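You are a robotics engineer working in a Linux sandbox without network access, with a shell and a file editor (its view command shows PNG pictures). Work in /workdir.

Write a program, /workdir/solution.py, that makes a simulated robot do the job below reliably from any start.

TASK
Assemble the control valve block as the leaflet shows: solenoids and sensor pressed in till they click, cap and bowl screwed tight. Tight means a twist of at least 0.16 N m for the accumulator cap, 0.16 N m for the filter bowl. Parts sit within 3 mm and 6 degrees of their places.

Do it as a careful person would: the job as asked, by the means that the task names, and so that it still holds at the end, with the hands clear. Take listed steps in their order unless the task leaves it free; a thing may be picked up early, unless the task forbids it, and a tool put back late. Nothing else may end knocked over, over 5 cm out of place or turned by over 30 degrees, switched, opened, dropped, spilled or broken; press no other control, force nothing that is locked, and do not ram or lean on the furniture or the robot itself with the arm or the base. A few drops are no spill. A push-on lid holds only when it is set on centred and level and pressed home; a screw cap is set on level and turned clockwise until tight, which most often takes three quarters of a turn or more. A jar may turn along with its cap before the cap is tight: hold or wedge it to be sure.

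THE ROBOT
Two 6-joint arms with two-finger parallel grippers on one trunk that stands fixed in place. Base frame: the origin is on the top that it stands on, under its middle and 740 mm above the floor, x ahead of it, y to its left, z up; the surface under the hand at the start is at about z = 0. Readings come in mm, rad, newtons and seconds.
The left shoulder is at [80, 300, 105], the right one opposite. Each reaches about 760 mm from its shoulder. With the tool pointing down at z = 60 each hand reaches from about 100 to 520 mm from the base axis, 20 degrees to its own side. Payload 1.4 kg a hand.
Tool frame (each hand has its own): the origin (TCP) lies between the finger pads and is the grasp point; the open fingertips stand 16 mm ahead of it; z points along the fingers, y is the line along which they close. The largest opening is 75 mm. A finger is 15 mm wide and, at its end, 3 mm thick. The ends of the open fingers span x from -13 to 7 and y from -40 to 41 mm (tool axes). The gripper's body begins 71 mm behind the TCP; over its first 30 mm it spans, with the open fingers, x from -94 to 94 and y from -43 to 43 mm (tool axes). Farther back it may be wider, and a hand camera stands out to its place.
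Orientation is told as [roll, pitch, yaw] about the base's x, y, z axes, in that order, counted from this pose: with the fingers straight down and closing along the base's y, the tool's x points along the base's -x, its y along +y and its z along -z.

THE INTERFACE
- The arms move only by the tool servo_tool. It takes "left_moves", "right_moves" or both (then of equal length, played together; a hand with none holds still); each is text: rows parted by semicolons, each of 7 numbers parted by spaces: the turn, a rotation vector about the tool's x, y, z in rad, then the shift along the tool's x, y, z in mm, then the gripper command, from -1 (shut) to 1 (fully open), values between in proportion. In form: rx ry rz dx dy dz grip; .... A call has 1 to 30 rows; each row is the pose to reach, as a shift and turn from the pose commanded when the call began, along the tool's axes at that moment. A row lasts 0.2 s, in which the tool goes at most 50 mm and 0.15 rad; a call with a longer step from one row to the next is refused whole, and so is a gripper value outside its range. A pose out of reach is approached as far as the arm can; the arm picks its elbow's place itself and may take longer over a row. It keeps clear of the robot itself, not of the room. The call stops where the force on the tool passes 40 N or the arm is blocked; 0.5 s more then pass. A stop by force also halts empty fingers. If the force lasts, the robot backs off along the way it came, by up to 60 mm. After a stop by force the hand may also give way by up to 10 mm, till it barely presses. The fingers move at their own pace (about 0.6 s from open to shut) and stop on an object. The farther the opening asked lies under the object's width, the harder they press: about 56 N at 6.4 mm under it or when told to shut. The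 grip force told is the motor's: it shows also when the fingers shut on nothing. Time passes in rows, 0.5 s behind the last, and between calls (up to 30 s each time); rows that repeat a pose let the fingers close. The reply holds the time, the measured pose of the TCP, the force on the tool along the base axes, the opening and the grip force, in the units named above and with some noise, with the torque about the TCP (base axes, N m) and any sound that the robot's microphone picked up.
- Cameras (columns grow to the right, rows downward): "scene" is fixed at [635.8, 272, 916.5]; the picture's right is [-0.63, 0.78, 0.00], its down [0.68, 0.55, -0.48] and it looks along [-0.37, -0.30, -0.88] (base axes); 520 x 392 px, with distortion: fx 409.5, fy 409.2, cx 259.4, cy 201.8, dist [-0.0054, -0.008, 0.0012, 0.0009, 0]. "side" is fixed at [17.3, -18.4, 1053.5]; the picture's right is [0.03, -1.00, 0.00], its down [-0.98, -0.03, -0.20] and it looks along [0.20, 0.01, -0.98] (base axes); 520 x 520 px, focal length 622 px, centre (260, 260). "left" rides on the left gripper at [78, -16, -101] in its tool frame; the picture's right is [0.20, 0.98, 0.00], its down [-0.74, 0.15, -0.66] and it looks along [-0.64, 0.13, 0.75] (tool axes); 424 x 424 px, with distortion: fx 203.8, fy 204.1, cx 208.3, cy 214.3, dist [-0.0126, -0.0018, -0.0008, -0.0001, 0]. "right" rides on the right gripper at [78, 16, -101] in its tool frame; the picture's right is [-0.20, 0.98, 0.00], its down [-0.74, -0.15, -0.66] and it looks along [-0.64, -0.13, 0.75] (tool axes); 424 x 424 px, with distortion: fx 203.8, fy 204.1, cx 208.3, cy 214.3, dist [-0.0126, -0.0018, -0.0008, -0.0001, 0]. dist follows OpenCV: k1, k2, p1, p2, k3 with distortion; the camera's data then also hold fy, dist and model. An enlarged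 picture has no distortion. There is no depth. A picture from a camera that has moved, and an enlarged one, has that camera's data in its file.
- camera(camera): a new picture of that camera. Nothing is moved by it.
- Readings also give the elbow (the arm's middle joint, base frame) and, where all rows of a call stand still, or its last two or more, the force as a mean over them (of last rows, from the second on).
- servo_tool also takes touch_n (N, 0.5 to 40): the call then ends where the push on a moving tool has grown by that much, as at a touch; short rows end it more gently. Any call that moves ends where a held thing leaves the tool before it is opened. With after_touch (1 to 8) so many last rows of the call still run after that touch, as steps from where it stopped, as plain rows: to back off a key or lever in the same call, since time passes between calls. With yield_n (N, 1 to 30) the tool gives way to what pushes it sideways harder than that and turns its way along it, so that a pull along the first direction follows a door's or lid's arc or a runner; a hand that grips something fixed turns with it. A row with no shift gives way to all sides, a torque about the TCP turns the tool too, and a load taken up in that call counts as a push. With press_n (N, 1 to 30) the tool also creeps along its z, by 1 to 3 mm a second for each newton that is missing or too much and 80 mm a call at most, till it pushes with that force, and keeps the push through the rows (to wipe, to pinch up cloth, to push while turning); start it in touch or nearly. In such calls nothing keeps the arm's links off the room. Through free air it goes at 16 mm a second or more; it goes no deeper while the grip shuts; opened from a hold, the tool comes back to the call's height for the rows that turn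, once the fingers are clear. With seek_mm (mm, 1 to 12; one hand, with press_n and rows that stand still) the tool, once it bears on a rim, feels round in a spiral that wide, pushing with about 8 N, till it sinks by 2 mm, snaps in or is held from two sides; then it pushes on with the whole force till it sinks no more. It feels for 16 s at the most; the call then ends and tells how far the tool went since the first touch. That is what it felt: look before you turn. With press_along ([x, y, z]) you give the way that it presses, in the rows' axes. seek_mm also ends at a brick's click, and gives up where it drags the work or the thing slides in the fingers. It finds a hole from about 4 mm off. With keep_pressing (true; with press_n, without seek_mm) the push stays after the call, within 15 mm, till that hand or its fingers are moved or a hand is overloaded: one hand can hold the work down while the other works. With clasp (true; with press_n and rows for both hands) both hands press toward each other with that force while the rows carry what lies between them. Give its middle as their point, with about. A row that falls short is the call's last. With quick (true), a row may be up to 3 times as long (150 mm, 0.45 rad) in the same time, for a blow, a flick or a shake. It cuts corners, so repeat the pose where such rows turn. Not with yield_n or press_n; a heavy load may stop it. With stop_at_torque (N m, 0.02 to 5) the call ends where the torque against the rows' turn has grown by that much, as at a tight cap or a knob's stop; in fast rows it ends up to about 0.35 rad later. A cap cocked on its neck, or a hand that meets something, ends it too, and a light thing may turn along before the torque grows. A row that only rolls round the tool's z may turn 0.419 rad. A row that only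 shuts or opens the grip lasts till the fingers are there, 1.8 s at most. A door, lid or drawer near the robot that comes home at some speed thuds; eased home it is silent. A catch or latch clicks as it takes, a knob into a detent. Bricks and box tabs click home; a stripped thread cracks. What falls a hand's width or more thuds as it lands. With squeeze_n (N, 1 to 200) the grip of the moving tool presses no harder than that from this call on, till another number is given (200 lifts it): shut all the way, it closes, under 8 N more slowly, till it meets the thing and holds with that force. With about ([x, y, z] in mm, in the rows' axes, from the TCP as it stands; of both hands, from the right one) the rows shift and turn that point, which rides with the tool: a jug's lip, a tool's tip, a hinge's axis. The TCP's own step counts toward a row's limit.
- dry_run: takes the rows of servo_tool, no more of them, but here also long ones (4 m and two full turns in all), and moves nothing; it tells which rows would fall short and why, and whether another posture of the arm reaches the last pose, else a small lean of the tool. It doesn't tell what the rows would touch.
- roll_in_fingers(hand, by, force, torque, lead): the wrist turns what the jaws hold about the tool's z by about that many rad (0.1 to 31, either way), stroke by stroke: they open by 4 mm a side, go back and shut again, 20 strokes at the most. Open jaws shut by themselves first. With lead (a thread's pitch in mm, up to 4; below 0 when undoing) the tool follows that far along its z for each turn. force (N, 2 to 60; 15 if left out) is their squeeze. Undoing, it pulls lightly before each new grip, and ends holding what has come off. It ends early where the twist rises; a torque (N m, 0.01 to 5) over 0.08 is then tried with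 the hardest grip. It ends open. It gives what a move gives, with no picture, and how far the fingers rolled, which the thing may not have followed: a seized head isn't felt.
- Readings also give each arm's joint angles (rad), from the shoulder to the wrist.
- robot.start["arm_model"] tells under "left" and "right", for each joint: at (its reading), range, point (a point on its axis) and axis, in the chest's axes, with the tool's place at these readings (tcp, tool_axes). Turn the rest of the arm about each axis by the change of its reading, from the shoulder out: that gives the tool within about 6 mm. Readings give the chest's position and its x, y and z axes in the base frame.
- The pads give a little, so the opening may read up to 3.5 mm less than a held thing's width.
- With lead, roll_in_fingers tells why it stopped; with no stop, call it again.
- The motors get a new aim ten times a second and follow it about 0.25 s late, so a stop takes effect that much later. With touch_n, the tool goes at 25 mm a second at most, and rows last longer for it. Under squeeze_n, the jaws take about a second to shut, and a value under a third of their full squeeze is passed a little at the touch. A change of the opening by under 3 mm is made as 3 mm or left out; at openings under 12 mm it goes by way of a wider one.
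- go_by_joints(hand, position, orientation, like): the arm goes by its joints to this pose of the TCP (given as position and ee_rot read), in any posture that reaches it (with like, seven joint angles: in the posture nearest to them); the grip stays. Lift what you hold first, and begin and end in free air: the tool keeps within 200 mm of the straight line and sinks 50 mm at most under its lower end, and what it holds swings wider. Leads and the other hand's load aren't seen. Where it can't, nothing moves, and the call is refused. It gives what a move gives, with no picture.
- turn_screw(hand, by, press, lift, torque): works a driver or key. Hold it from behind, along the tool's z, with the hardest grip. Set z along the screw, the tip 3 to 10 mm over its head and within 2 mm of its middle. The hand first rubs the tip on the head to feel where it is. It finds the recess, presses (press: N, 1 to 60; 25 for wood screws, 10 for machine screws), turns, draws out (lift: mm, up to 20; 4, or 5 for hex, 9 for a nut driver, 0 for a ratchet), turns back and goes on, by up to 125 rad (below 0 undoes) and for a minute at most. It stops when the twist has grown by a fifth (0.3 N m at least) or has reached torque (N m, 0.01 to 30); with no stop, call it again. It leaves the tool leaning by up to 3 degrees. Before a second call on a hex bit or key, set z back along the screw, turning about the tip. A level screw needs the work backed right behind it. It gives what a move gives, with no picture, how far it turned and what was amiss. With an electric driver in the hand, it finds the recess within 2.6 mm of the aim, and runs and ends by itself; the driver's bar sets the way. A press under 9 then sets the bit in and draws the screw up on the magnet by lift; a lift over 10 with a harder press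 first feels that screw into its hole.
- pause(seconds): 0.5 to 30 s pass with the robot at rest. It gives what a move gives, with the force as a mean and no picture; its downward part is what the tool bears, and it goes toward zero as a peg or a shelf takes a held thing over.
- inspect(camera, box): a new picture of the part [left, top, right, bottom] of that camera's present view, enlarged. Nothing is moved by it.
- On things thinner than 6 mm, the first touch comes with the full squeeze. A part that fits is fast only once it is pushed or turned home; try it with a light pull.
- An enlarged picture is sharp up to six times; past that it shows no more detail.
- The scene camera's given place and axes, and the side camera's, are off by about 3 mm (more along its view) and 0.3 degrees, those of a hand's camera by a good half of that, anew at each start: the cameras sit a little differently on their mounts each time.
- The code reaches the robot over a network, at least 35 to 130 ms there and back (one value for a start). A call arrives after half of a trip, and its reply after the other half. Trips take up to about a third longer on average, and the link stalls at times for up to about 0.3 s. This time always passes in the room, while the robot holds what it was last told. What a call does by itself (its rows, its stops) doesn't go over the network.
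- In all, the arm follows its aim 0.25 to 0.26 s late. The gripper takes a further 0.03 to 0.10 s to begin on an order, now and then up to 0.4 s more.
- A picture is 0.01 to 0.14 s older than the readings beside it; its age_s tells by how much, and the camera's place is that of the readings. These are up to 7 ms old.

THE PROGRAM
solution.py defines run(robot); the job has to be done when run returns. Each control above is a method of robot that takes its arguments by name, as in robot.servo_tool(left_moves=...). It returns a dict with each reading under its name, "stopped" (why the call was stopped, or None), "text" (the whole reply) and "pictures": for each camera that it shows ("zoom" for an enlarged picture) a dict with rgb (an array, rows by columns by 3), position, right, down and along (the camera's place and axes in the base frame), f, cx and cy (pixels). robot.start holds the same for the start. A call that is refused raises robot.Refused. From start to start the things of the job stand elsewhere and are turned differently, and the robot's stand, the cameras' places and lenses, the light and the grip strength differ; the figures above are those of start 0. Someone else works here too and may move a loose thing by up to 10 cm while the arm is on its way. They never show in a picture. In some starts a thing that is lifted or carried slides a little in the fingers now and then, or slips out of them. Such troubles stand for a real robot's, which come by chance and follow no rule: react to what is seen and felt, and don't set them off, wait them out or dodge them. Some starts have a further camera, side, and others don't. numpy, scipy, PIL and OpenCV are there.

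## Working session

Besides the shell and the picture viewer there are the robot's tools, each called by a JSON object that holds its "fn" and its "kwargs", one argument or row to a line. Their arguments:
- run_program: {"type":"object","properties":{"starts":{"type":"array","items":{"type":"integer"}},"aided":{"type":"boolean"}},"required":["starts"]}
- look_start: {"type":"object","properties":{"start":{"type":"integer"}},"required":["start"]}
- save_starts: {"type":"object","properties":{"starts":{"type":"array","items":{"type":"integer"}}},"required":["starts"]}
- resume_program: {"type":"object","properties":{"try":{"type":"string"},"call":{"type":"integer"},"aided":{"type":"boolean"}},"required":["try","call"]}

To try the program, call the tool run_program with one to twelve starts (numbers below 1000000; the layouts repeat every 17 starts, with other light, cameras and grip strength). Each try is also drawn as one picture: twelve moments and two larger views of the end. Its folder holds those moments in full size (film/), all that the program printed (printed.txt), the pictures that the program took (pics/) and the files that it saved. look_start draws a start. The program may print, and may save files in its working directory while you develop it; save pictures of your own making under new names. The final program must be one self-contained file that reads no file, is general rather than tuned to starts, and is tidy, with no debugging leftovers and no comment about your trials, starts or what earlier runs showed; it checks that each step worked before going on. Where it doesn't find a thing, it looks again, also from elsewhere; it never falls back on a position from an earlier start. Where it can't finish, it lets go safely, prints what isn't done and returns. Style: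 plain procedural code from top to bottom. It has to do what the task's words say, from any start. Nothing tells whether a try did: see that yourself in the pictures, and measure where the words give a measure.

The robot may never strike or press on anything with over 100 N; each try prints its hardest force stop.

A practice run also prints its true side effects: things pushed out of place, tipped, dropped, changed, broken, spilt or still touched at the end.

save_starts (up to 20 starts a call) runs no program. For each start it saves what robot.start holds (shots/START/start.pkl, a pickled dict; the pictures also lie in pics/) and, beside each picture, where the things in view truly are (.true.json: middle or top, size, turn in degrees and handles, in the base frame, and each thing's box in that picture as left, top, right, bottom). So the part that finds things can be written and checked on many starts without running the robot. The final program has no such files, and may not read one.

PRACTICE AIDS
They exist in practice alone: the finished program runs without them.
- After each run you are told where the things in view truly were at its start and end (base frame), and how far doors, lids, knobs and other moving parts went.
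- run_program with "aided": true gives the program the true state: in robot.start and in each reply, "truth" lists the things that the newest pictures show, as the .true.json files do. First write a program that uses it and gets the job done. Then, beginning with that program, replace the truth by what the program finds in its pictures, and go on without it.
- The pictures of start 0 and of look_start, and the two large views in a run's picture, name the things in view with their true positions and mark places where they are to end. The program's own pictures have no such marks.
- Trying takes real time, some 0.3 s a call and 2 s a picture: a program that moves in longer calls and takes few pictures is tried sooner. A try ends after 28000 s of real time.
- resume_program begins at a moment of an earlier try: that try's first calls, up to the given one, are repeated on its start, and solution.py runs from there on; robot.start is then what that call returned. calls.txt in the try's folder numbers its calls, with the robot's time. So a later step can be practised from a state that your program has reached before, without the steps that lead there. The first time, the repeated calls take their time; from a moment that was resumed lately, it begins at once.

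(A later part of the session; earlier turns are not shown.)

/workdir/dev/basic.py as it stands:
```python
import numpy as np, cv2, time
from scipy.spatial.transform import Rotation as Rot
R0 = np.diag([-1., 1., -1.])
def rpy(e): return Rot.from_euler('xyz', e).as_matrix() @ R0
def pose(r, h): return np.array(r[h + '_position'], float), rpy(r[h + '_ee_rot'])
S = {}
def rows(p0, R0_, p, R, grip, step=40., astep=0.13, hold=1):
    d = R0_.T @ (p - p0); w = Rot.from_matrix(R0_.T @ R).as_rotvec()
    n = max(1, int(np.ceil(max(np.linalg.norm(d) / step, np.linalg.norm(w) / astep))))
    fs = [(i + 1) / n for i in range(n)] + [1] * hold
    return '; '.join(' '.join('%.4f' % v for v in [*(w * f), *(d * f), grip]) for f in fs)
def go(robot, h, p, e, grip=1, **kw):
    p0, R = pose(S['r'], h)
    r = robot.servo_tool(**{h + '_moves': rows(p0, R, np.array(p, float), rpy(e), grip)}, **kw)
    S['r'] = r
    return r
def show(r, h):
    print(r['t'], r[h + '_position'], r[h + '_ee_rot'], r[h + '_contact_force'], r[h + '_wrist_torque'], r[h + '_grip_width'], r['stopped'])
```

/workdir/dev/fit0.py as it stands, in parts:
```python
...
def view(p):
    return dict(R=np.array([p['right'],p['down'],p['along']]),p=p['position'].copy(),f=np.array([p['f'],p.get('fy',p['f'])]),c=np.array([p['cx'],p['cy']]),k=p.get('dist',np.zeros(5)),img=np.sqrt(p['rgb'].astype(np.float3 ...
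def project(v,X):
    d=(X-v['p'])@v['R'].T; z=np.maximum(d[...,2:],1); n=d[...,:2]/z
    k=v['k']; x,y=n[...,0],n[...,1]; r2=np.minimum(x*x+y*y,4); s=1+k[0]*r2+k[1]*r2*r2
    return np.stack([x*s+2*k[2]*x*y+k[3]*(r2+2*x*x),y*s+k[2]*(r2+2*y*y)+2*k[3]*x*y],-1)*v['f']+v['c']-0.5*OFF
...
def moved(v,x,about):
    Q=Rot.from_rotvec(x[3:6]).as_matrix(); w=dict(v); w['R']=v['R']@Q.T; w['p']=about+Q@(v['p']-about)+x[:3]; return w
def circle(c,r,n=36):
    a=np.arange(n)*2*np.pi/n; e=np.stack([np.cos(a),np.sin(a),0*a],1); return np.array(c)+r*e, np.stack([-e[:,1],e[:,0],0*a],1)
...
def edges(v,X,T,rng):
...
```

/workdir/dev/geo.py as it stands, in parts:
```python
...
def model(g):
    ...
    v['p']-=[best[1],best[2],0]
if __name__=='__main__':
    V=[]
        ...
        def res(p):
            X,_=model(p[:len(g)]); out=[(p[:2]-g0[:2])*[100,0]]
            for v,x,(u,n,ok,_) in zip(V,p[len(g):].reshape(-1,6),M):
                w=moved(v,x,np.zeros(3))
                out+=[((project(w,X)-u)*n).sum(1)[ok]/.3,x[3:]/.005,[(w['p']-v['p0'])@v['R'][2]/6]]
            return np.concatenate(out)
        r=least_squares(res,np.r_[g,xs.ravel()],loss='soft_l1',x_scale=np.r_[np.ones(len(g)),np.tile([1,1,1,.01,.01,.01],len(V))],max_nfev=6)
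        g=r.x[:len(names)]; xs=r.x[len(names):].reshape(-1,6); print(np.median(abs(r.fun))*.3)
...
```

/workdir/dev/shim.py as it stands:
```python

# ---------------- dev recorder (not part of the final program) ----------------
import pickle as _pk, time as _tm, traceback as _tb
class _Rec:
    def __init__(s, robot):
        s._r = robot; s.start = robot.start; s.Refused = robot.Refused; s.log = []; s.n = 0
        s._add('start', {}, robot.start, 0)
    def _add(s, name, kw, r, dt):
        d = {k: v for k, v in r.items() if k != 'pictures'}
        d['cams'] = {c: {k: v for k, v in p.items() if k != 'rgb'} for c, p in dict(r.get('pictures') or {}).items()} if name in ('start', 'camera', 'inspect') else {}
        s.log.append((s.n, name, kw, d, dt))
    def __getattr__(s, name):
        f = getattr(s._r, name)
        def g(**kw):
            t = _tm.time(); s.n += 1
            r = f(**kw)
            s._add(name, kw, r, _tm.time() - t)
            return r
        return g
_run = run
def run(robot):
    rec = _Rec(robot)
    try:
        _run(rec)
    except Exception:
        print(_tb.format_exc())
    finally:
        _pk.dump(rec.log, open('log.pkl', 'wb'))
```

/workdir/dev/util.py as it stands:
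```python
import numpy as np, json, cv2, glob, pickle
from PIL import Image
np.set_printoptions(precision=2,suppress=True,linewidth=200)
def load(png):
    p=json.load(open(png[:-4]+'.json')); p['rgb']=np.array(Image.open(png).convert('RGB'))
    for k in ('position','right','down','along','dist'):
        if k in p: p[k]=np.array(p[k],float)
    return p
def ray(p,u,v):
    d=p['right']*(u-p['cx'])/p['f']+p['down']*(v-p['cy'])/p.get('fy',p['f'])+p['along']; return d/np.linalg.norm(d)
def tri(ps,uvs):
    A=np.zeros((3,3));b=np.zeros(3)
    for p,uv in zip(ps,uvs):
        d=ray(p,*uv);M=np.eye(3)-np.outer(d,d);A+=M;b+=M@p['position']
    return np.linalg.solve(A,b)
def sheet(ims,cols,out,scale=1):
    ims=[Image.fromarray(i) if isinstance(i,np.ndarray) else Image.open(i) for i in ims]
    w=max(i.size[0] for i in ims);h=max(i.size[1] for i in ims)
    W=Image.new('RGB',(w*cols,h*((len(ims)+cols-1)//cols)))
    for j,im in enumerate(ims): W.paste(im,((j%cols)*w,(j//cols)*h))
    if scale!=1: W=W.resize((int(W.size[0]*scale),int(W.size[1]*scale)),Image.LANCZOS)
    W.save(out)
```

View /tmp/a.png

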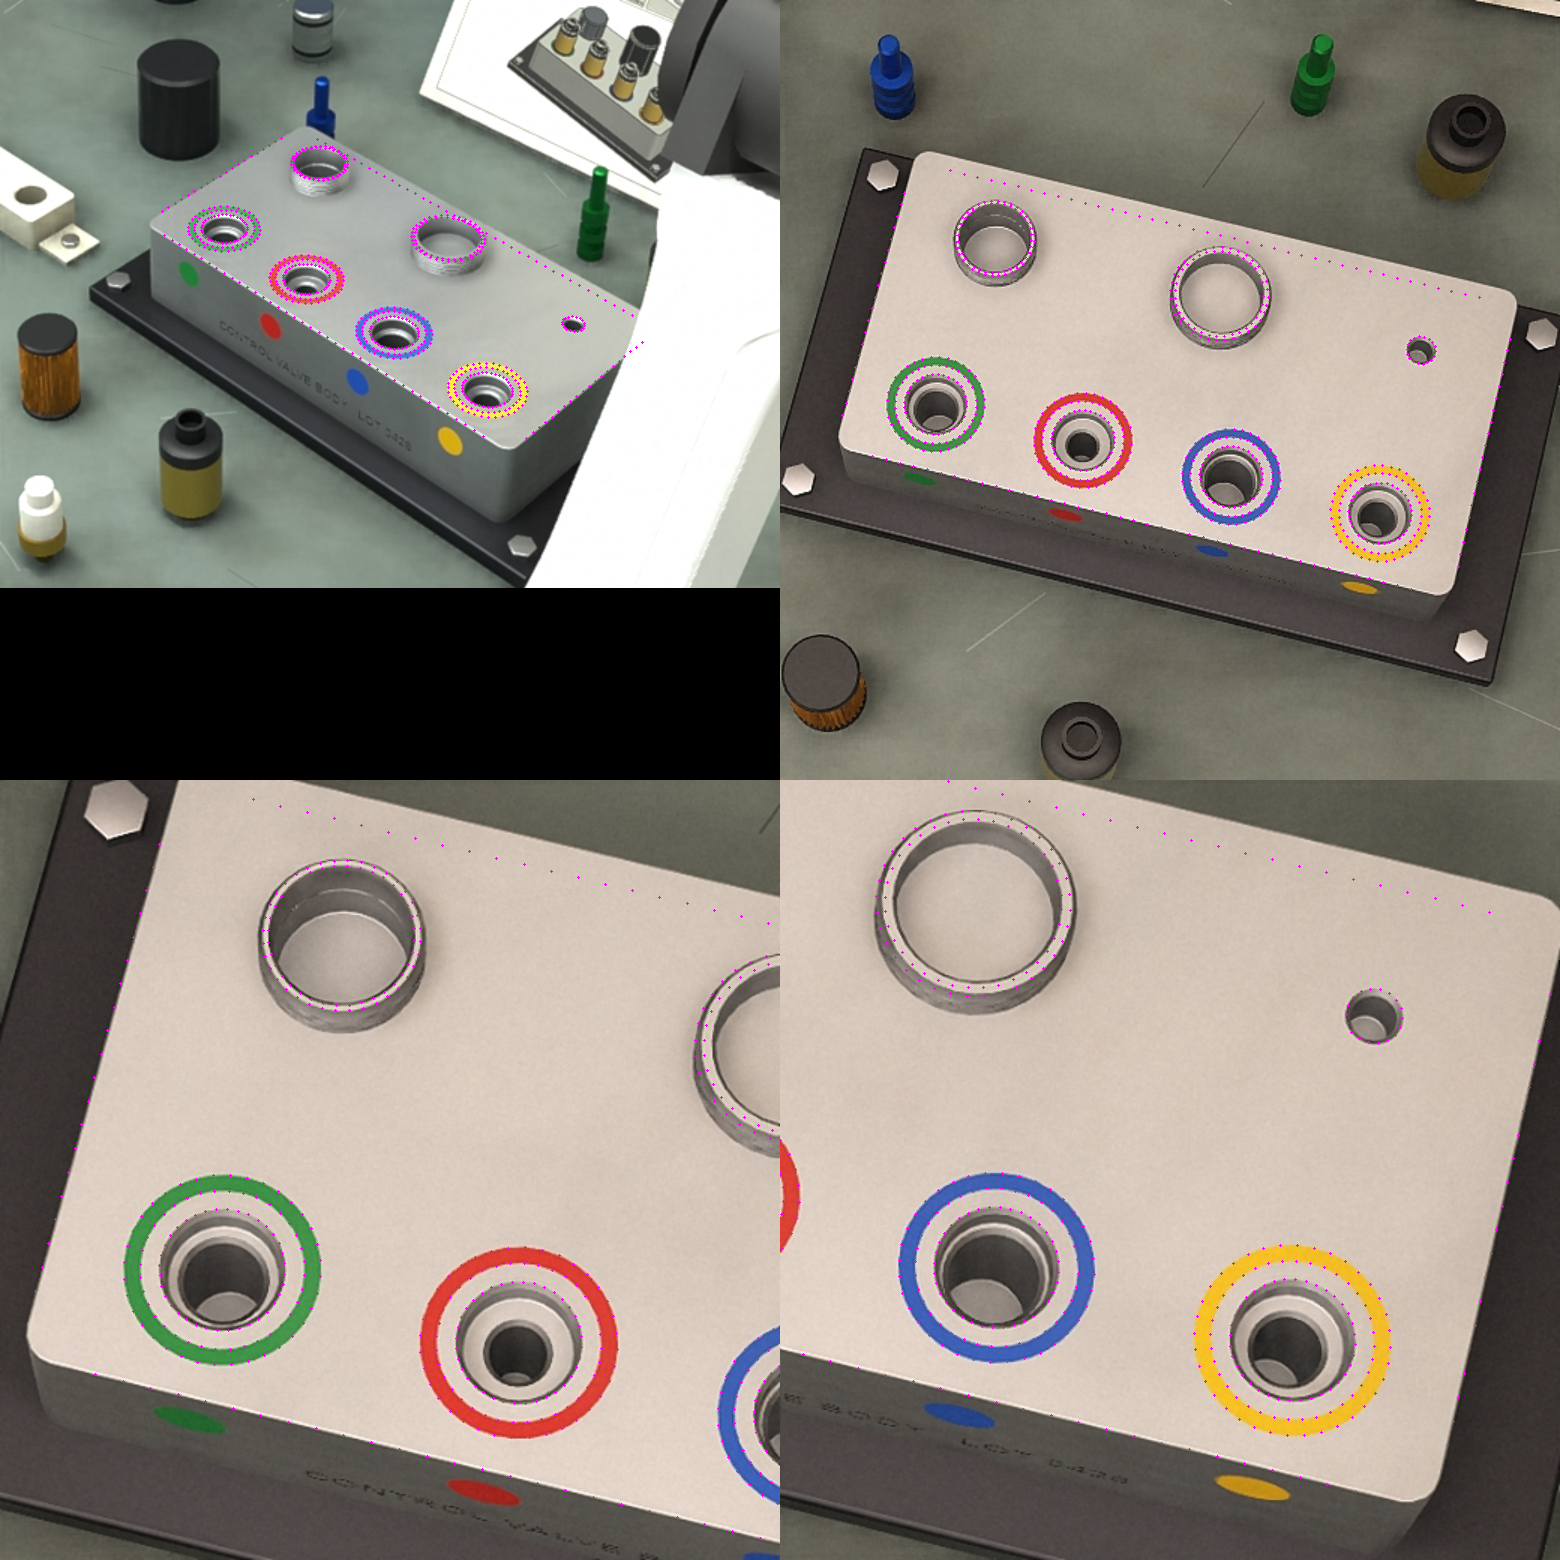

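```bash
cd /workdir/dev; sed -i 's/^g0=.*/g0=np.array([-31,54,17.36,14.52,31,75,10,14.8,13,31,-7.3,10,17.6,15.5,31.05,-82,5.1,-55,60,-112,112,11.1])/; s/(p\[:2\]-g0\[:2\])\*\[100,0\]/(p[:2]-g0[:2])*[1000,1000]/; s/max_nfev=6/max_nfev=15/' geo.py; python3 geo.py
cat > pnp.py <<'EOF'
from geo import *
import sys
from basic import rpy,pose
def pnp(v,X,T,rngs):
    for rng in rngs:
        u,n,ok,st=edges(v,X,T,rng)
        for k in range(3):
            r=((project(v,X)-u)*n).sum(1)
            J=np.stack([(((project(moved(v,e,np.zeros(3)),X)-u)*n).sum(1)-r)/e.sum() for e in np.diag([.01]*3+[1e-4]*3)],1)
            w=ok/(1+(r/(rng*.2))**2)
            H=J.T@(J*w[:,None])+np.diag([1e-2]*3+[100]*3)
            v=moved(v,-np.linalg.solve(H,J.T@(w*r)),np.zeros(3))
    return v,(ok&(abs(r)<.5)).sum(),np.median(abs(r[ok]))
def coarse(v):
    X=np.vstack([circle([-31,k*54,0],16,24)[0] for k in (1.5,.5,-.5,-1.5)])
    I=v['img'];r,g,b=I[...,0],I[...,1],I[...,2]
    maps=[cv2.GaussianBlur(np.maximum(m,0),(0,0),2) for m in (g-np.maximum(r,b),r-np.maximum(g,b),b-np.maximum(r,g),np.minimum(r,g)-b)]
    from scipy.optimize import minimize
    def sc(x):
        u=project(moved(v,x*[1,1,1,.005,.005,.005],np.zeros(3)),X).astype(np.float32).reshape(4,1,24,2)
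        return -sum(cv2.remap(m,np.ascontiguousarray(a[...,0]),np.ascontiguousarray(a[...,1]),cv2.INTER_LINEAR).sum() for m,a in zip(maps,u))+1e-3*x@x
    c=min(([dx,dy,0,0,0,dw] for dx in range(-24,25,3) for dy in range(-24,25,3) for dw in (-12,0,12)),key=lambda x:sc(np.array(x,float)))
    x=minimize(sc,c,method='Powell').x
    return moved(v,x*[1,1,1,.005,.005,.005],np.zeros(3))
if __name__=='__main__':
    run=sys.argv[1]; B=np.array([308,-50+float(sys.argv[2]),61.])
    L=pickle.load(open(run+'/log.pkl','rb')); fs=sorted(glob.glob(run+'/pics/*.png'))[4:]
    X,T=model(g0); ims=[]; out=[]; i=0
    for n,name,kw,d,dt in L:
        if name=='servo_tool' or name=='pause': last=d
        if name!='camera': continue
        h=kw['camera']; v0=view(load(fs[i])); i+=1; v0['p']-=B
        v,cnt,med=pnp(coarse(v0),X,T,[4,3,3,2,2,1.5,1.5])
        Q=v['R'].T@v0['R']; p,R=pose(last,h); pt=v['p']+Q@(p-B-v0['p'])+B
        print(h[0],p,np.array(last[h+'_ee_rot']),cnt,'%.2f'%med,'dp',pt-p,'rot',np.degrees(Rot.from_matrix(Q).as_rotvec()))
        out.append(dict(h=h,q=np.array(last[h+'_joint angles']),p=p,R=R,cp=v0['p']+B,cR=v0['R'],tp=v['p']+B,tR=v['R'],cnt=cnt,F=last[h+'_contact_force']))
        im=v['rgb'].copy()
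        for u in project(v,X): cv2.circle(im,tuple(u.round().astype(int).tolist()),0,(255,0,255),-1)
        ims.append(im[:260])
    pickle.dump(out,open(run+'/pnp.pkl','wb'))
    sheet(ims[::3],4,'/tmp/a.png')
EOF
python3 pnp.py ../runs/006_start0 0
```

```text
0.1674004612965742
0.12696973008260432
0.11761053359346597
0.10811764362477615
0.10719641917231444
0.10256516485892764
0.102402137031235
{'rx': -31.0, 'pitch': 54.0, 'ro': 17.37, 'ri': 14.53, 'n1x': 30.98, 'n1y': 75.0, 'n1z': 9.94, 'n1o': 13.99, 'n1i': 12.98, 'n2x': 31.01, 'n2y': -8.0, 'n2z': 9.87, 'n2o': 16.99, 'n2i': 15.09, 'sx': 31.06, 'sy': -81.99, 'sr': 5.11, 'x0': -55.0, 'x1': 60.67, 'y0': -111.79, 'y1': 111.77, 'bo': 11.08}
[[ 1.32  7.2   7.22  7.22  3.13  5.94  6.55  6.34 -0.32  0.87 -0.3   0.55  3.33  2.47  2.37  2.23  1.97  3.12  3.78  3.48]
 [-2.58 -2.58 -3.04 -2.28 -3.21 -2.63 -6.09 -0.96 -1.25 -5.67 -2.58 -5.   -5.31 -0.02  1.67 -0.18 -5.15 -0.84 -1.68 -0.01]
 [-1.54 -3.54 -3.49 -3.55 -0.56 -3.08 -2.6  -3.49  0.61 -0.54 -0.05 -0.85 -2.05 -2.29 -2.4  -2.48 -1.29 -2.33 -1.48 -2.38]]
l [355.6 174.4 160.2] [ 0.    0.01 -0.01] 107 0.28 dp [ 2.53  2.44 -1.53] rot [-0.16  0.87 -2.62]
l [352.5 164.1 161.3] [-0.    0.    0.01] 127 0.18 dp [ 1.58  2.64 -0.15] rot [ 0.41  0.76 -2.52]
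l [344.7  83.1 151.1] [-0.01 -0.01  0.  ] 324 0.21 dp [-0.26  0.46  2.82] rot [ 1.96  0.27 -2.43]
l [327.8  40.6 111.1] [-0. -0. -0.] 429 0.18 dp [0.83 2.39 1.74] rot [ 2.08  0.12 -2.15]
l [331.4  16.1 119.8] [ 0.    0.   -0.51] 518 0.22 dp [2.08 1.34 1.42] rot [ 1.76 -0.08 -2.14]
l [320.2   6.2 121.2] [ 0.   -0.01 -0.82] 537 0.22 dp [1.47 0.66 1.36] rot [ 2.13 -0.1  -2.34]
l [269.9 -22.6 128.1] [-0.01  0.01 -2.2 ] 500 0.25 dp [ 3.14 -0.29  1.72] rot [ 1.94 -0.42 -2.21]
l [292.8 -11.6 129.2] [ 0.01 -0.01 -1.44] 508 0.25 dp [ 0.9  -0.3   1.97] rot [ 1.85 -1.01 -2.32]
l [296.4  -8.7 128.1] [ 0.   -0.02 -1.12] 433 0.20 dp [1.8  0.24 1.53] rot [ 1.67 -0.11 -2.39]
l [297.3  -7.9 125. ] [ 0.   -0.01 -1.1 ] 433 0.23 dp [1.62 0.29 1.44] rot [ 1.86 -0.11 -2.41]
l [330.3   1.1 128.9] [ 0.01 -0.39 -0.  ] 405 0.14 dp [0.45 1.6  0.92] rot [ 2.88 -0.12 -1.89]
l [329.9   0.1 130.9] [ 0.16 -0.24 -0.03] 455 0.15 dp [0.16 0.86 1.68] rot [ 2.5   0.26 -2.25]
l [331.8   0.5 127.6] [-0.39  0.01  0.01] 580 0.22 dp [-0.46  0.42 -0.88] rot [ 2.06 -0.63 -1.98]
l [367.3   1.3 159.7] [-0.25 -0.    0.01] 403 0.27 dp [ 0.11  0.27 -0.83] rot [ 1.85  0.14 -2.2 ]
l [348.3   3.1 161.1] [-0.2   0.01  0.01] 533 0.24 dp [ 0.96  1.31 -0.32] rot [ 2.01  0.13 -2.09]
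l [330.9   1.  139.1] [-0.07 -0.01  0.  ] 543 0.21 dp [1.12 2.24 0.45] rot [ 1.98  0.06 -2.15]
l [329.7   1.  120.7] [-0.  0.  0.] 526 0.19 dp [1.37 2.15 0.87] rot [ 1.99  0.06 -2.2 ]
l [329.9   1.1 120.8] [ 0.   -0.01  0.  ] 527 0.19 dp [0.97 1.83 0.58] rot [ 2.05  0.17 -2.23]
l [327.3   8.4 125.2] [ 0.  0. -0.] 519 0.19 dp [0.11 0.89 1.11] rot [ 2.05 -0.01 -2.39]
l [327.3   8.6 125.3] [ 0.  0. -0.] 514 0.19 dp [0.04 0.78 1.01] rot [ 2.04 -0.01 -2.41]
r [ 347.2 -189.8  167.3] [ 0.01 -0.    0.  ] 317 0.15 dp [-2.85  0.24  6.13] rot [ 0.15  0.78 -3.47]
r [ 344.5 -176.7  168.1] [ 0.01 -0.01  0.  ] 359 0.14 dp [-2.38 -0.65  5.98] rot [ 0.12  0.96 -3.65]
r [329.3 -18.9 132.8] [ 0.01 -0.    0.  ] 600 0.18 dp [-3.48 -1.48  4.14] rot [-0.29  0.47 -3.53]
r [330.8 -89.5 110.2] [-0.01  0.   -0.  ] 568 0.15 dp [-3.06 -1.41  4.56] rot [-0.27  0.74 -3.59]
r [332.6 -49.4 130.7] [-0.01 -0.    0.79] 570 0.16 dp [-3.86 -3.07  3.77] rot [-0.29  1.04 -3.62]
r [298.  -29.9 127.7] [0.01 0.   1.5 ] 490 0.17 dp [-3.89 -6.27  3.04] rot [-0.27  0.63 -3.61]
r [271.5 -30.3 130.7] [ 0.  -0.   2.2] 501 0.16 dp [-1.89 -7.85  2.72] rot [-0.54  1.36 -3.57]
r [328.6 -49.8 131.8] [-0.   -0.01  0.41] 607 0.19 dp [-4.26 -2.31  4.02] rot [-0.31  0.7  -3.48]
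r [330.7 -49.5 128.2] [-0.01  0.01 -0.61] 521 0.18 dp [-1.42 -1.07  4.41] rot [-0.14  0.94 -3.45]
r [328.6 -50.2 128.2] [-0.02  0.12 -0.41] 571 0.17 dp [-1.24 -0.21  4.79] rot [-0.41  0.75 -3.44]
r [331.  -51.  128.3] [ 0.   -0.39 -0.01] 515 0.14 dp [-4.5  -2.61  1.94] rot [ 0.69  0.75 -3.18]
r [329.9 -52.  131.3] [-0.22 -0.17  0.03] 562 0.15 dp [-4.02 -1.04  2.42] rot [ 0.25 -0.07 -3.45]
r [331.3 -49.  127. ] [ 0.39  0.   -0.01] 585 0.17 dp [-4.17 -2.45  5.82] rot [-0.37  1.49 -3.08]
r [374.9 -50.2 165.9] [ 0.21 -0.01 -0.  ] 477 0.18 dp [-2.6  -2.83  5.1 ] rot [-0.07  1.6  -3.46]
r [332.1 -49.6 172.7] [ 0.14 -0.    0.  ] 625 0.19 dp [-2.98 -1.35  4.87] rot [-0.38  1.41 -3.42]
r [330.3 -51.2 132.8] [ 0.01 -0.    0.  ] 607 0.19 dp [-3.16 -1.89  4.35] rot [-0.29  0.54 -3.62]
r [330.2 -51.3 119. ] [-0.  0.  0.] 576 0.17 dp [-3.21 -2.09  4.49] rot [-0.29  0.36 -3.64]
r [329.2 -49.9 130.3] [-0. -0.  0.] 581 0.17 dp [-2.86 -1.81  4.4 ] rot [-0.27  0.31 -3.66]
r [329.1 -57.6 126.2] [-0.01  0.01  0.  ] 574 0.18 dp [-4.43 -0.48  4.73] rot [-0.34  0.12 -3.41]
r [330.1 -52.8 131.6] [ 0.01  0.   -0.  ] 586 0.19 dp [-3.56 -2.02  4.6 ] rot [-0.34  0.36 -3.61]
```

```bash
cd /workdir/dev; cat > kin0.py <<'EOF'
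from util import *
from scipy.spatial.transform import Rotation as Rot
from scipy.optimize import least_squares
import sys
run=sys.argv[1]
L=pickle.load(open(run+'/log.pkl','rb')); AM=L[0][3]['arm_model']
IDX=[0,1,3,4,5,6]
def fk(h,q):
    m=AM[h]; R=np.eye(3); p=np.zeros(3); ax=[];pt=[]
    for i,a in zip(IDX,q):
        w=np.array(m['axis'][i]); w/=np.linalg.norm(w); o=np.array(m['point'][i])+[0,0,105]
        ax.append(R@w); pt.append(R@o+p)
        Q=Rot.from_rotvec(w*(a-m['at'][i])).as_matrix(); p=p+R@(o-Q@o); R=R@Q
    return R@(np.array(m['tcp'])+[0,0,105])+p,R@np.array(m['tool_axes']).T,np.array(ax),np.array(pt)
D=[d for d in pickle.load(open(run+'/pnp.pkl','rb')) if d['cnt']>300]
if __name__=='__main__':
  for h in ('left','right'):
    p,R,ax,pt=fk(h,np.zeros(6)); print(h,'zero pose',p,R.ravel(),'\n',ax,'\n',pt)
    E=[np.r_[fk(h,d['q'][IDX])[0]-d['p'],np.degrees(Rot.from_matrix(fk(h,d['q'][IDX])[1]@d['R'].T).as_rotvec())] for d in D if d['h']==h]
    print('fk vs read',np.mean(E,0),np.std(E,0))
    E=[np.r_[d['R'].T@(d['cp']-d['p']),(d['cR']@d['R']).ravel()] for d in D if d['h']==h]; print('cam in tool',np.mean(E,0).round(4).tolist(),np.std(E,0).max())
  for mode in ('off','off+tool'):
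    def res(x,show=False):
        out=[]
        for d in D:
            y=x[4:22] if d['h']=='left' else x[22:40]
            q=d['q'][IDX]; p0,R0,_,_=fk(d['h'],q); p1,R1,_,_=fk(d['h'],q+y[:6])
            Q=R1@R0.T; p=d['p']+p1-p0; R=Q@d['R']
            if 'tool' in mode:
                p=p+R@y[12:15]; Q2=Rot.from_rotvec(R@y[15:18]).as_matrix(); Q=Q2@Q; R=Q2@R
            cp=p+Q@(d['cp']-d['p'])+R@y[6:9]; cR=Rot.from_rotvec(R@y[9:12]).as_matrix()@Q@d['cR'].T
            Z=Rot.from_rotvec([0,0,x[3]]).as_matrix(); B=np.array([308,-50,61.])
            tp=B+x[:3]+Z@(d['tp']-B); tR=Z@d['tR'].T
            w=Rot.from_matrix(tR@cR.T).as_rotvec(); e=tp-cp+np.cross(w,p-cp)
            out.append(np.r_[e,np.degrees(w)])
            if show: print(d['h'][0],q,out[-1])
        pr=np.r_[5,5,5,.005,np.tile(np.r_[[.05]*6,[1.5]*3,[.003]*3,[5]*3,[.05]*3],2)]
        return np.r_[(np.array(out)/[.5,.5,.5,.15,.15,.15]).ravel(),x/pr] if not show else np.array(out)
    r=least_squares(res,np.zeros(40),x_scale='jac'); x=r.x
    print(mode,r.cost,'block',x[:3],np.degrees(x[3]))
    for y in (x[4:22],x[22:40]): print(' dq',np.degrees(y[:6]),'cam',y[6:9],np.degrees(y[9:12]),'tool',y[12:15],np.degrees(y[15:]))
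    if mode=='off': o=res(x,True); print(o.std(0))
EOF
python3 kin0.py ../runs/006_start0
```

```text
left zero pose [ 64.04 133.66 688.04] [ 1.  0.  0.  0.  0. -1. -0.  1.  0.] 
 [[ 0.  0. -1.]
 [-0.  1.  0.]
 [-0.  1. -0.]
 [-0.  1.  0.]
 [-1. -0.  0.]
 [-0.  1. -0.]] 
 [[ 60.   300.    64.1 ]
 [ 80.   300.02 105.  ]
 [ 80.01 300.02 369.06]
 [ 20.06 299.96 614.04]
 [-19.42 299.99 688.01]
 [ 20.03 264.64 688.02]]
fk vs read [ 0.08 -0.    0.09  0.   -0.03  0.  ] [0.19 0.27 0.26 0.06 0.07 0.06]
cam in tool [77.3229, -15.7872, -100.6899, 0.2039, 0.979, -0.0001, -0.7376, 0.1536, -0.6575, -0.6437, 0.1341, 0.7535] 0.33938770568933607
right zero pose [  63.91 -133.75  687.85] [ 1.  0. -0.  0. -0.  1.  0. -1. -0.] 
 [[ 0.  0.  1.]
 [-0.  1.  0.]
 [-0.  1. -0.]
 [-0.  1. -0.]
 [ 1.  0.  0.]
 [-0.  1. -0.]] 
 [[  60.   -300.     64.1 ]
 [  80.   -299.93  105.  ]
 [  80.   -300.02  368.99]
 [  19.99 -300.01  613.98]
 [ -19.58 -300.06  687.91]
 [  19.97 -264.74  687.87]]
fk vs read [ 0.    0.04  0.01 -0.01  0.02  0.  ] [0.2  0.19 0.22 0.05 0.05 0.04]
cam in tool [77.5275, 16.783, -101.5775, -0.2015, 0.9795, 0.0001, -0.7384, -0.1519, -0.657, -0.6435, -0.1325, 0.7539] 0.3547562799840586
off 144.40127236338324 block [-0.12  3.38 -5.76] 0.074843203293754
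 dq [ 0.13  0.71  0.18  0.53  1.29 -2.07] cam [-0.17 -0.82 -0.59] [-0.1  -0.07  0.03] tool [0. 0. 0.] [-0. -0. -0.]
 dq [-0.12  0.45  0.51 -0.02 -0.39  3.31] cam [ 2.64 -0.08 -2.61] [-0.03 -0.31  0.02] tool [0. 0. 0.] [0. 0. 0.]
l [0.58 0.49 1.11 1.53 1.57 0.58] [-0.55 -0.72  1.34 -0.02 -0.14 -0.13]
l [0.69 0.53 1.21 1.4  1.57 0.69] [ 0.65  0.82  0.52  0.08 -0.11  0.18]
l [0.78 0.69 0.92 1.53 1.57 0.27] [ 1.06  0.24 -0.02 -0.21 -0.11  0.18]
l [0.84 0.69 0.91 1.53 1.57 0.02] [ 0.01 -0.16 -0.32  0.18  0.02 -0.02]
l [ 1.1   0.54  1.13  1.49  1.57 -1.1 ] [ 1.01  0.36 -0.69  0.2   0.06  0.13]
l [ 0.98  0.64  0.95  1.53  1.57 -0.46] [-1.19 -0.38 -0.15 -0.02 -0.64 -0.02]
l [ 0.94  0.66  0.93  1.53  1.57 -0.18] [-0.14 -0.22 -0.38 -0.24  0.22 -0.08]
l [ 0.93  0.66  0.94  1.53  1.57 -0.17] [-0.27 -0.21 -0.42 -0.05  0.2  -0.1 ]
l [0.88 0.38 1.34 1.16 1.87 0.84] [-0.22  0.22 -0.2   0.1  -0.03 -0.09]
l [0.88 0.64 0.94 1.52 1.86 0.87] [-0.76 -0.22 -0.15 -0.03  0.06 -0.08]
l [0.64 0.41 1.38 1.11 1.26 0.69] [-0.56 -0.65  0.35  0.11 -0.17 -0.13]
l [0.63 0.68 0.8  1.51 1.38 0.66] [-0.33 -0.54 -0.08 -0.12  0.31 -0.14]
l [0.67 0.64 0.85 1.53 1.42 0.69] [0.36 0.42 0.01 0.04 0.26 0.04]
l [0.74 0.64 0.93 1.53 1.53 0.75] [ 0.51  1.02 -0.01 -0.05  0.06  0.11]
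l [0.76 0.68 0.93 1.53 1.57 0.76] [ 0.88  0.77  0.08 -0.02 -0.04  0.13]
l [0.76 0.68 0.93 1.53 1.57 0.76] [ 0.48  0.44 -0.22  0.04  0.07  0.1 ]
l [0.75 0.65 0.96 1.53 1.57 0.75] [-0.41 -0.48  0.21  0.04 -0.13 -0.06]
l [0.75 0.65 0.96 1.53 1.57 0.75] [-0.5  -0.59  0.11  0.03 -0.12 -0.09]
r [0.32 0.31 1.29 1.53 1.57 0.32] [0.35 0.98 1.29 0.07 0.05 0.05]
r [0.36 0.32 1.28 1.53 1.57 0.36] [ 0.79  0.11  1.13  0.08  0.23 -0.12]
r [0.73 0.61 0.99 1.53 1.57 0.73] [-0.47  0.   -0.09  0.03 -0.2   0.  ]
r [0.59 0.42 1.37 1.35 1.58 0.59] [ 0.64  0.07  0.01 -0.06  0.09 -0.06]
r [ 0.75  0.58  1.04  1.51  1.58 -0.04] [ 0.56  0.65 -0.46 -0.17  0.32 -0.1 ]
r [ 0.92  0.5   1.18  1.46  1.57 -0.59] [-0.04 -0.   -1.15 -0.03 -0.22 -0.08]
r [ 1.02  0.33  1.42  1.4   1.57 -1.18] [ 0.11 -0.06 -1.26 -0.14  0.35 -0.04]
r [0.72 0.55 1.09 1.49 1.57 0.31] [-0.19  0.18 -0.31 -0.13  0.03  0.05]
r [0.63 0.44 1.28 1.43 1.57 1.24] [ 0.02 -0.28  0.13  0.32  0.23  0.08]
r [0.61 0.53 1.16 1.53 1.48 1.02] [ 0.37  0.64  0.    0.32 -0.05  0.09]
r [0.79 0.23 1.56 1.08 1.85 0.75] [-0.1  -0.8  -0.53 -0.18  0.16 -0.01]
r [0.79 0.54 1.1  1.53 1.85 0.79] [-0.36  0.03 -0.66  0.06  0.03 -0.11]
r [0.54 0.3  1.52 1.11 1.24 0.58] [-0.69  0.35  0.71 -0.24 -0.46  0.24]
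r [0.54 0.59 0.91 1.52 1.4  0.55] [ 0.06 -1.08  0.47  0.04  0.2   0.01]
r [0.62 0.47 1.05 1.53 1.46 0.63] [-0.28  0.11  0.12 -0.15  0.27  0.09]
r [0.67 0.52 1.14 1.48 1.57 0.67] [ 0.06 -0.47 -0.04 -0.03 -0.14 -0.09]
r [0.67 0.52 1.2  1.43 1.57 0.67] [ 0.17 -0.56  0.14 -0.02 -0.28 -0.11]
r [0.68 0.52 1.15 1.48 1.57 0.68] [ 0.4  -0.37  0.04 -0.01 -0.33 -0.13]
r [0.66 0.51 1.18 1.46 1.57 0.66] [-1.11  0.95  0.32 -0.06 -0.5   0.12]
r [0.67 0.51 1.16 1.47 1.57 0.67] [-0.31 -0.59  0.21 -0.07 -0.31 -0.08]
[0.55 0.53 0.54 0.13 0.24 0.1 ]
off+tool 138.6901102596011 block [-0.21  3.42 -5.38] 0.07042857942562222
 dq [ 0.13  0.7   0.15  0.57  1.27 -0.92] cam [-0.25 -0.05 -0.18] [ 0.   -0.01  0.01] tool [-0.04  0.23 -0.68] [-0.12 -0.07  1.19]
 dq [-0.12  0.49  0.48  0.   -0.4   1.95] cam [ 0.07  0.18 -0.48] [ 0.   -0.01  0.  ] tool [ 2.09  0.85 -3.04] [-0.04 -0.34  1.39]
```

```bash
cd /workdir/dev; cat > kin.py <<'EOF'
import numpy as np
from scipy.spatial.transform import Rotation as Rot
DOWN = np.diag([-1., 1., -1.])
SIDE = {'left': 1., 'right': -1.}
def turn(v): return Rot.from_rotvec(v).as_matrix()
def rotvec(R): return Rot.from_matrix(R).as_rotvec()
def rpy(e): return Rot.from_euler('xyz', e).as_matrix() @ DOWN
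def rx(a): c, s = np.cos(a), np.sin(a); return np.array([[1, 0, 0], [0, c, -s], [0, s, c]])
def ry(a): c, s = np.cos(a), np.sin(a); return np.array([[c, 0, s], [0, 1, 0], [-s, 0, c]])
def rz(a): c, s = np.cos(a), np.sin(a); return np.array([[c, -s, 0], [s, c, 0], [0, 0, 1]])
M = np.diag([1., -1., 1.])
def fk(h, q):
    R = rz(-q[0]); p = np.array([60., 300, 105]) + R @ [20, 0, 0]
    R = R @ ry(q[1]); p = p + R @ [0, 0, 264]
    R = R @ ry(q[2]); p = p + R @ [-60, 0, 245]
    R = R @ ry(q[3]); p = p + R @ [0, 0, 74]
    R = R @ rx(-q[4]) @ ry(q[5]) @ rx(np.pi / 2); p = p + R @ [44, 0, 166.3]
    return (p, R) if h == 'left' else (M @ p, M @ R @ M)
def ik(h, p, R):
    if h == 'right': p, R = M @ p, M @ R @ M
    w = p - R @ [44, 0, 166.3] - [60, 300, 105]
    q1 = -np.arctan2(w[1], w[0]); R = rz(q1) @ R; z = R[:, 2]
    q5 = np.arccos(np.clip(-z[1], -1, 1)); pitch = np.arctan2(z[0], z[2]) % (2 * np.pi)
    r, u = np.hypot(w[0], w[1]) - 20 - 74 * np.sin(pitch), w[2] - 74 * np.cos(pitch)
    fore = np.hypot(60, 245); c = (r * r + u * u - 264 ** 2 - fore ** 2) / (2 * 264 * fore)
    if abs(c) > 1: return None
    bend = np.arccos(c); q2 = np.arctan2(r, u) - np.arctan2(fore * np.sin(bend), 264 + fore * c)
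    q3 = bend + np.arctan2(60, 245)
    E = rx(q5) @ ry(-pitch) @ R @ rx(-np.pi / 2)
    return np.array([q1, q2, q3, pitch - q2 - q3, q5, np.arctan2(E[0, 2], E[0, 0])])
def pose(r, h): return np.array(r[h + '_position'], float), rpy(r[h + '_ee_rot'])
EOF
python3 - <<'EOF'
from util import *
from kin import *
L=pickle.load(open('../runs/006_start0/log.pkl','rb'))
for h in ('left','right'):
    E=np.array([ik(h,*pose(d,h))-np.array(d[h+'_joint angles'])[[0,1,3,4,5,6]] for n,name,kw,d,dt in L if name=='servo_tool'])
    print(E.mean(0)*1e3,E.std(0)*1e3)
    E=np.array([fk(h,np.array(d[h+'_joint angles'])[[0,1,3,4,5,6]])[0]-pose(d,h)[0] for n,name,kw,d,dt in L if name=='servo_tool'])
    print(E.mean(0),E.std(0))
EOF
cat > e3.py <<'EOF'
import pickle
C = {}
def cmd(robot, h, path, grip=1, **kw):
    p0, R0 = C[h]
    txt = '; '.join(' '.join('%.5f' % v for v in [*rotvec(R0.T @ R), *(R0.T @ (p - p0)), grip]) for p, R in path)
    r = robot.servo_tool(**{h + '_moves': txt}, **kw)
    C[h] = path[-1]
    return r
def lin(h, p, R, step=40, astep=.13, hold=0):
    p0, R0 = C[h]; w = rotvec(R0.T @ R)
    n = max(1, int(np.ceil(max(np.linalg.norm(p - p0) / step, np.linalg.norm(w) / astep))))
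    return [(p0 + (p - p0) * (i + 1) / n, R0 @ turn(w * (i + 1) / n)) for i in range(n)] + [(p, R)] * hold
def run(robot):
    rng = np.random.default_rng(0); out = []
    for h, sg in (('left', 1), ('right', -1)):
        p = np.array([300., 200 * sg, 135]); e = [0, 0, -.5 * sg]
        r = robot.go_by_joints(hand=h, position=p.tolist(), orientation=e); print([l for l in r['text'].split('\n') if not l.startswith(('left_', 'right_', 'chest'))], r[h + '_position'], r[h + '_ee_rot'])
        C[h] = (p, rpy(e))
        def rec(tag, r, pic=False):
            out.append((h, tag, ik(h, *C[h]), ik(h, *pose(r, h)), r['t']))
            if pic: robot.camera(camera=h)
        rec('gbj', r)
        P = np.array([320., -50 + 70 * sg, 115]); R = rpy([0, 0, -.7 * sg])
        rec('big', cmd(robot, h, lin(h, P, R)), True)
        rec('pause', robot.pause(seconds=1))
        rec('pause', robot.pause(seconds=2), True)
        q0 = ik(h, P, R)
        for s in [1, 2, 3, 4, 5, 4, 3, 2, 1, 0, -1, -2, -3, -4, -5]:
            rec('stair', cmd(robot, h, [fk(h, q0 + s * np.array([.003, .003, .003, .006, .006, .006]))]), s in (5, 0, -5))
        for i in range(14):
            q = q0 + rng.normal(0, 1, 6) * [.02, .02, .02, .03, .03, .05]
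            rec('rand', cmd(robot, h, lin(h, *fk(h, q), step=8 if i % 2 else 40, hold=i % 4 // 2)), True)
        for i in range(3):
            cmd(robot, h, lin(h, *fk(h, q0 + rng.normal(0, .02, 6))))
            rec('dither', cmd(robot, h, [fk(h, q0 + a * np.array([.01, .01, .01, .02, .02, .02])) for a in (0, 0, 1.5, 1.5, -1.2, -1.2, .9, .9, -.6, -.6, .3, .3, 0)]), True)
        for g in (.5, 0, -.5, -.8, -1, 1):
            r = cmd(robot, h, [C[h]], grip=g); print(g, r[h + '_grip_width'], r['t'])
            if h == 'left': robot.camera(camera=h)
        if h == 'left':
            cmd(robot, h, lin(h, np.array([300., 30, 120]), rpy([0, 0, -.6])))
            robot.inspect(camera='scene', box=[150, 20, 410, 216])
            cmd(robot, h, lin(h, np.array([300., 30, 120]), rpy([0, 0, .9])))
            robot.inspect(camera='scene', box=[150, 20, 410, 216])
        cmd(robot, h, lin(h, np.array([300., 350 * sg, 135]), rpy([0, 0, 0])))
    pickle.dump(out, open('dead.pkl', 'wb'))
EOF
cat kin.py e3.py shim.py > ../solution.py
```

```text
[-0.24  0.26 -0.32  0.66 -0.27  0.24] [0.62 0.86 1.18 0.9  0.94 0.76]
[ 0.08 -0.04 -0.02] [0.16 0.21 0.22]
[ 0.14  0.12  0.37 -0.43 -0.04  0.22] [0.47 0.98 1.13 0.78 0.58 0.6 ]
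[-0.02 -0.08  0.13] [0.13 0.16 0.24]
```

{"fn": "run_program", "kwargs": {
  "starts": [17],
  "aided": true
}}

```text
start 17: the program ran to its end; ended at 121 s after 146 calls; force stops 0; side effects: none; picture: runs/008_start17/film.png
truly, at the start (base frame, mm): green valve spool middle [445.0, -72.0, 28.0], turned -124.0 degrees; red valve spool middle [260.0, 275.0, 32.0], turned -90.0 degrees; blue valve spool middle [406.0, 82.0, 28.0], turned 60.0 degrees; yellow valve spool middle [260.0, 235.0, 32.0], turned -90.0 degrees; accumulator piston middle [483.0, 157.0, 17.0], turned 163.0 degrees; filter cartridge middle [176.0, 47.0, 23.0], turned -176.0 degrees; shift solenoid middle [175.0, -48.0, 27.0], turned 51.0 degrees; shift solenoid middle [431.0, -131.0, 27.0], turned -118.0 degrees; shift solenoid middle [339.0, -286.0, 27.0], turned -105.0 degrees; shift solenoid middle [433.0, -258.0, 27.0], turned 65.0 degrees; accumulator cap middle [478.0, 267.0, 14.0], turned -172.0 degrees; filter bowl middle [369.0, 154.0, 26.0], turned -75.0 degrees; pressure sensor middle [108.0, -24.0, 22.0], turned -28.0 degrees; leaflet middle [595.0, -125.0, 133.0], turned -87.0 degrees; small seal bin middle [653.0, -470.0, 38.0], turned -91.0 degrees; small plug box middle [635.0, -600.0, 24.0], turned -90.0 degrees
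truly, at the end (base frame, mm): green valve spool middle [445.0, -72.0, 28.0], turned -124.0 degrees; red valve spool middle [260.0, 275.0, 32.0], turned -90.0 degrees; blue valve spool middle [406.0, 82.0, 28.0], turned 60.0 degrees; yellow valve spool middle [260.0, 235.0, 32.0], turned -90.0 degrees; accumulator piston middle [483.0, 157.0, 17.0], turned 163.0 degrees; filter cartridge middle [176.0, 47.0, 23.0], turned -176.0 degrees; shift solenoid middle [175.0, -48.0, 27.0], turned 51.0 degrees; shift solenoid middle [431.0, -131.0, 27.0], turned -118.0 degrees; shift solenoid middle [339.0, -286.0, 27.0], turned -105.0 degrees; shift solenoid middle [433.0, -258.0, 27.0], turned 65.0 degrees; accumulator cap middle [478.0, 267.0, 14.0], turned -172.0 degrees; filter bowl middle [369.0, 154.0, 26.0], turned -75.0 degrees; pressure sensor middle [108.0, -24.0, 22.0], turned -28.0 degrees; leaflet middle [595.0, -125.0, 133.0], turned -87.0 degrees; small seal box middle [635.0, -470.0, 24.0], turned -92.0 degrees; small seal bin middle [653.0, -470.0, 38.0], turned -91.0 degrees
['t: 1.1'] [301.3, 199.0, 134.3] [-0.007, -0.002, -0.499]
0.5 56.0 51.1
0 38.1 52.2
-0.5 19.0 53.4
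-0.8 8.0 54.5
-1 0.0 55.6
1 74.6 57.4
['t: 65.0'] [300.7, -198.4, 134.7] [0.005, 0.0, 0.494]
0.5 56.0 113.8
0 38.1 114.8
-0.5 19.0 115.8
-0.8 8.0 116.9
-1 0.0 117.9
1 75.0 119.1
```

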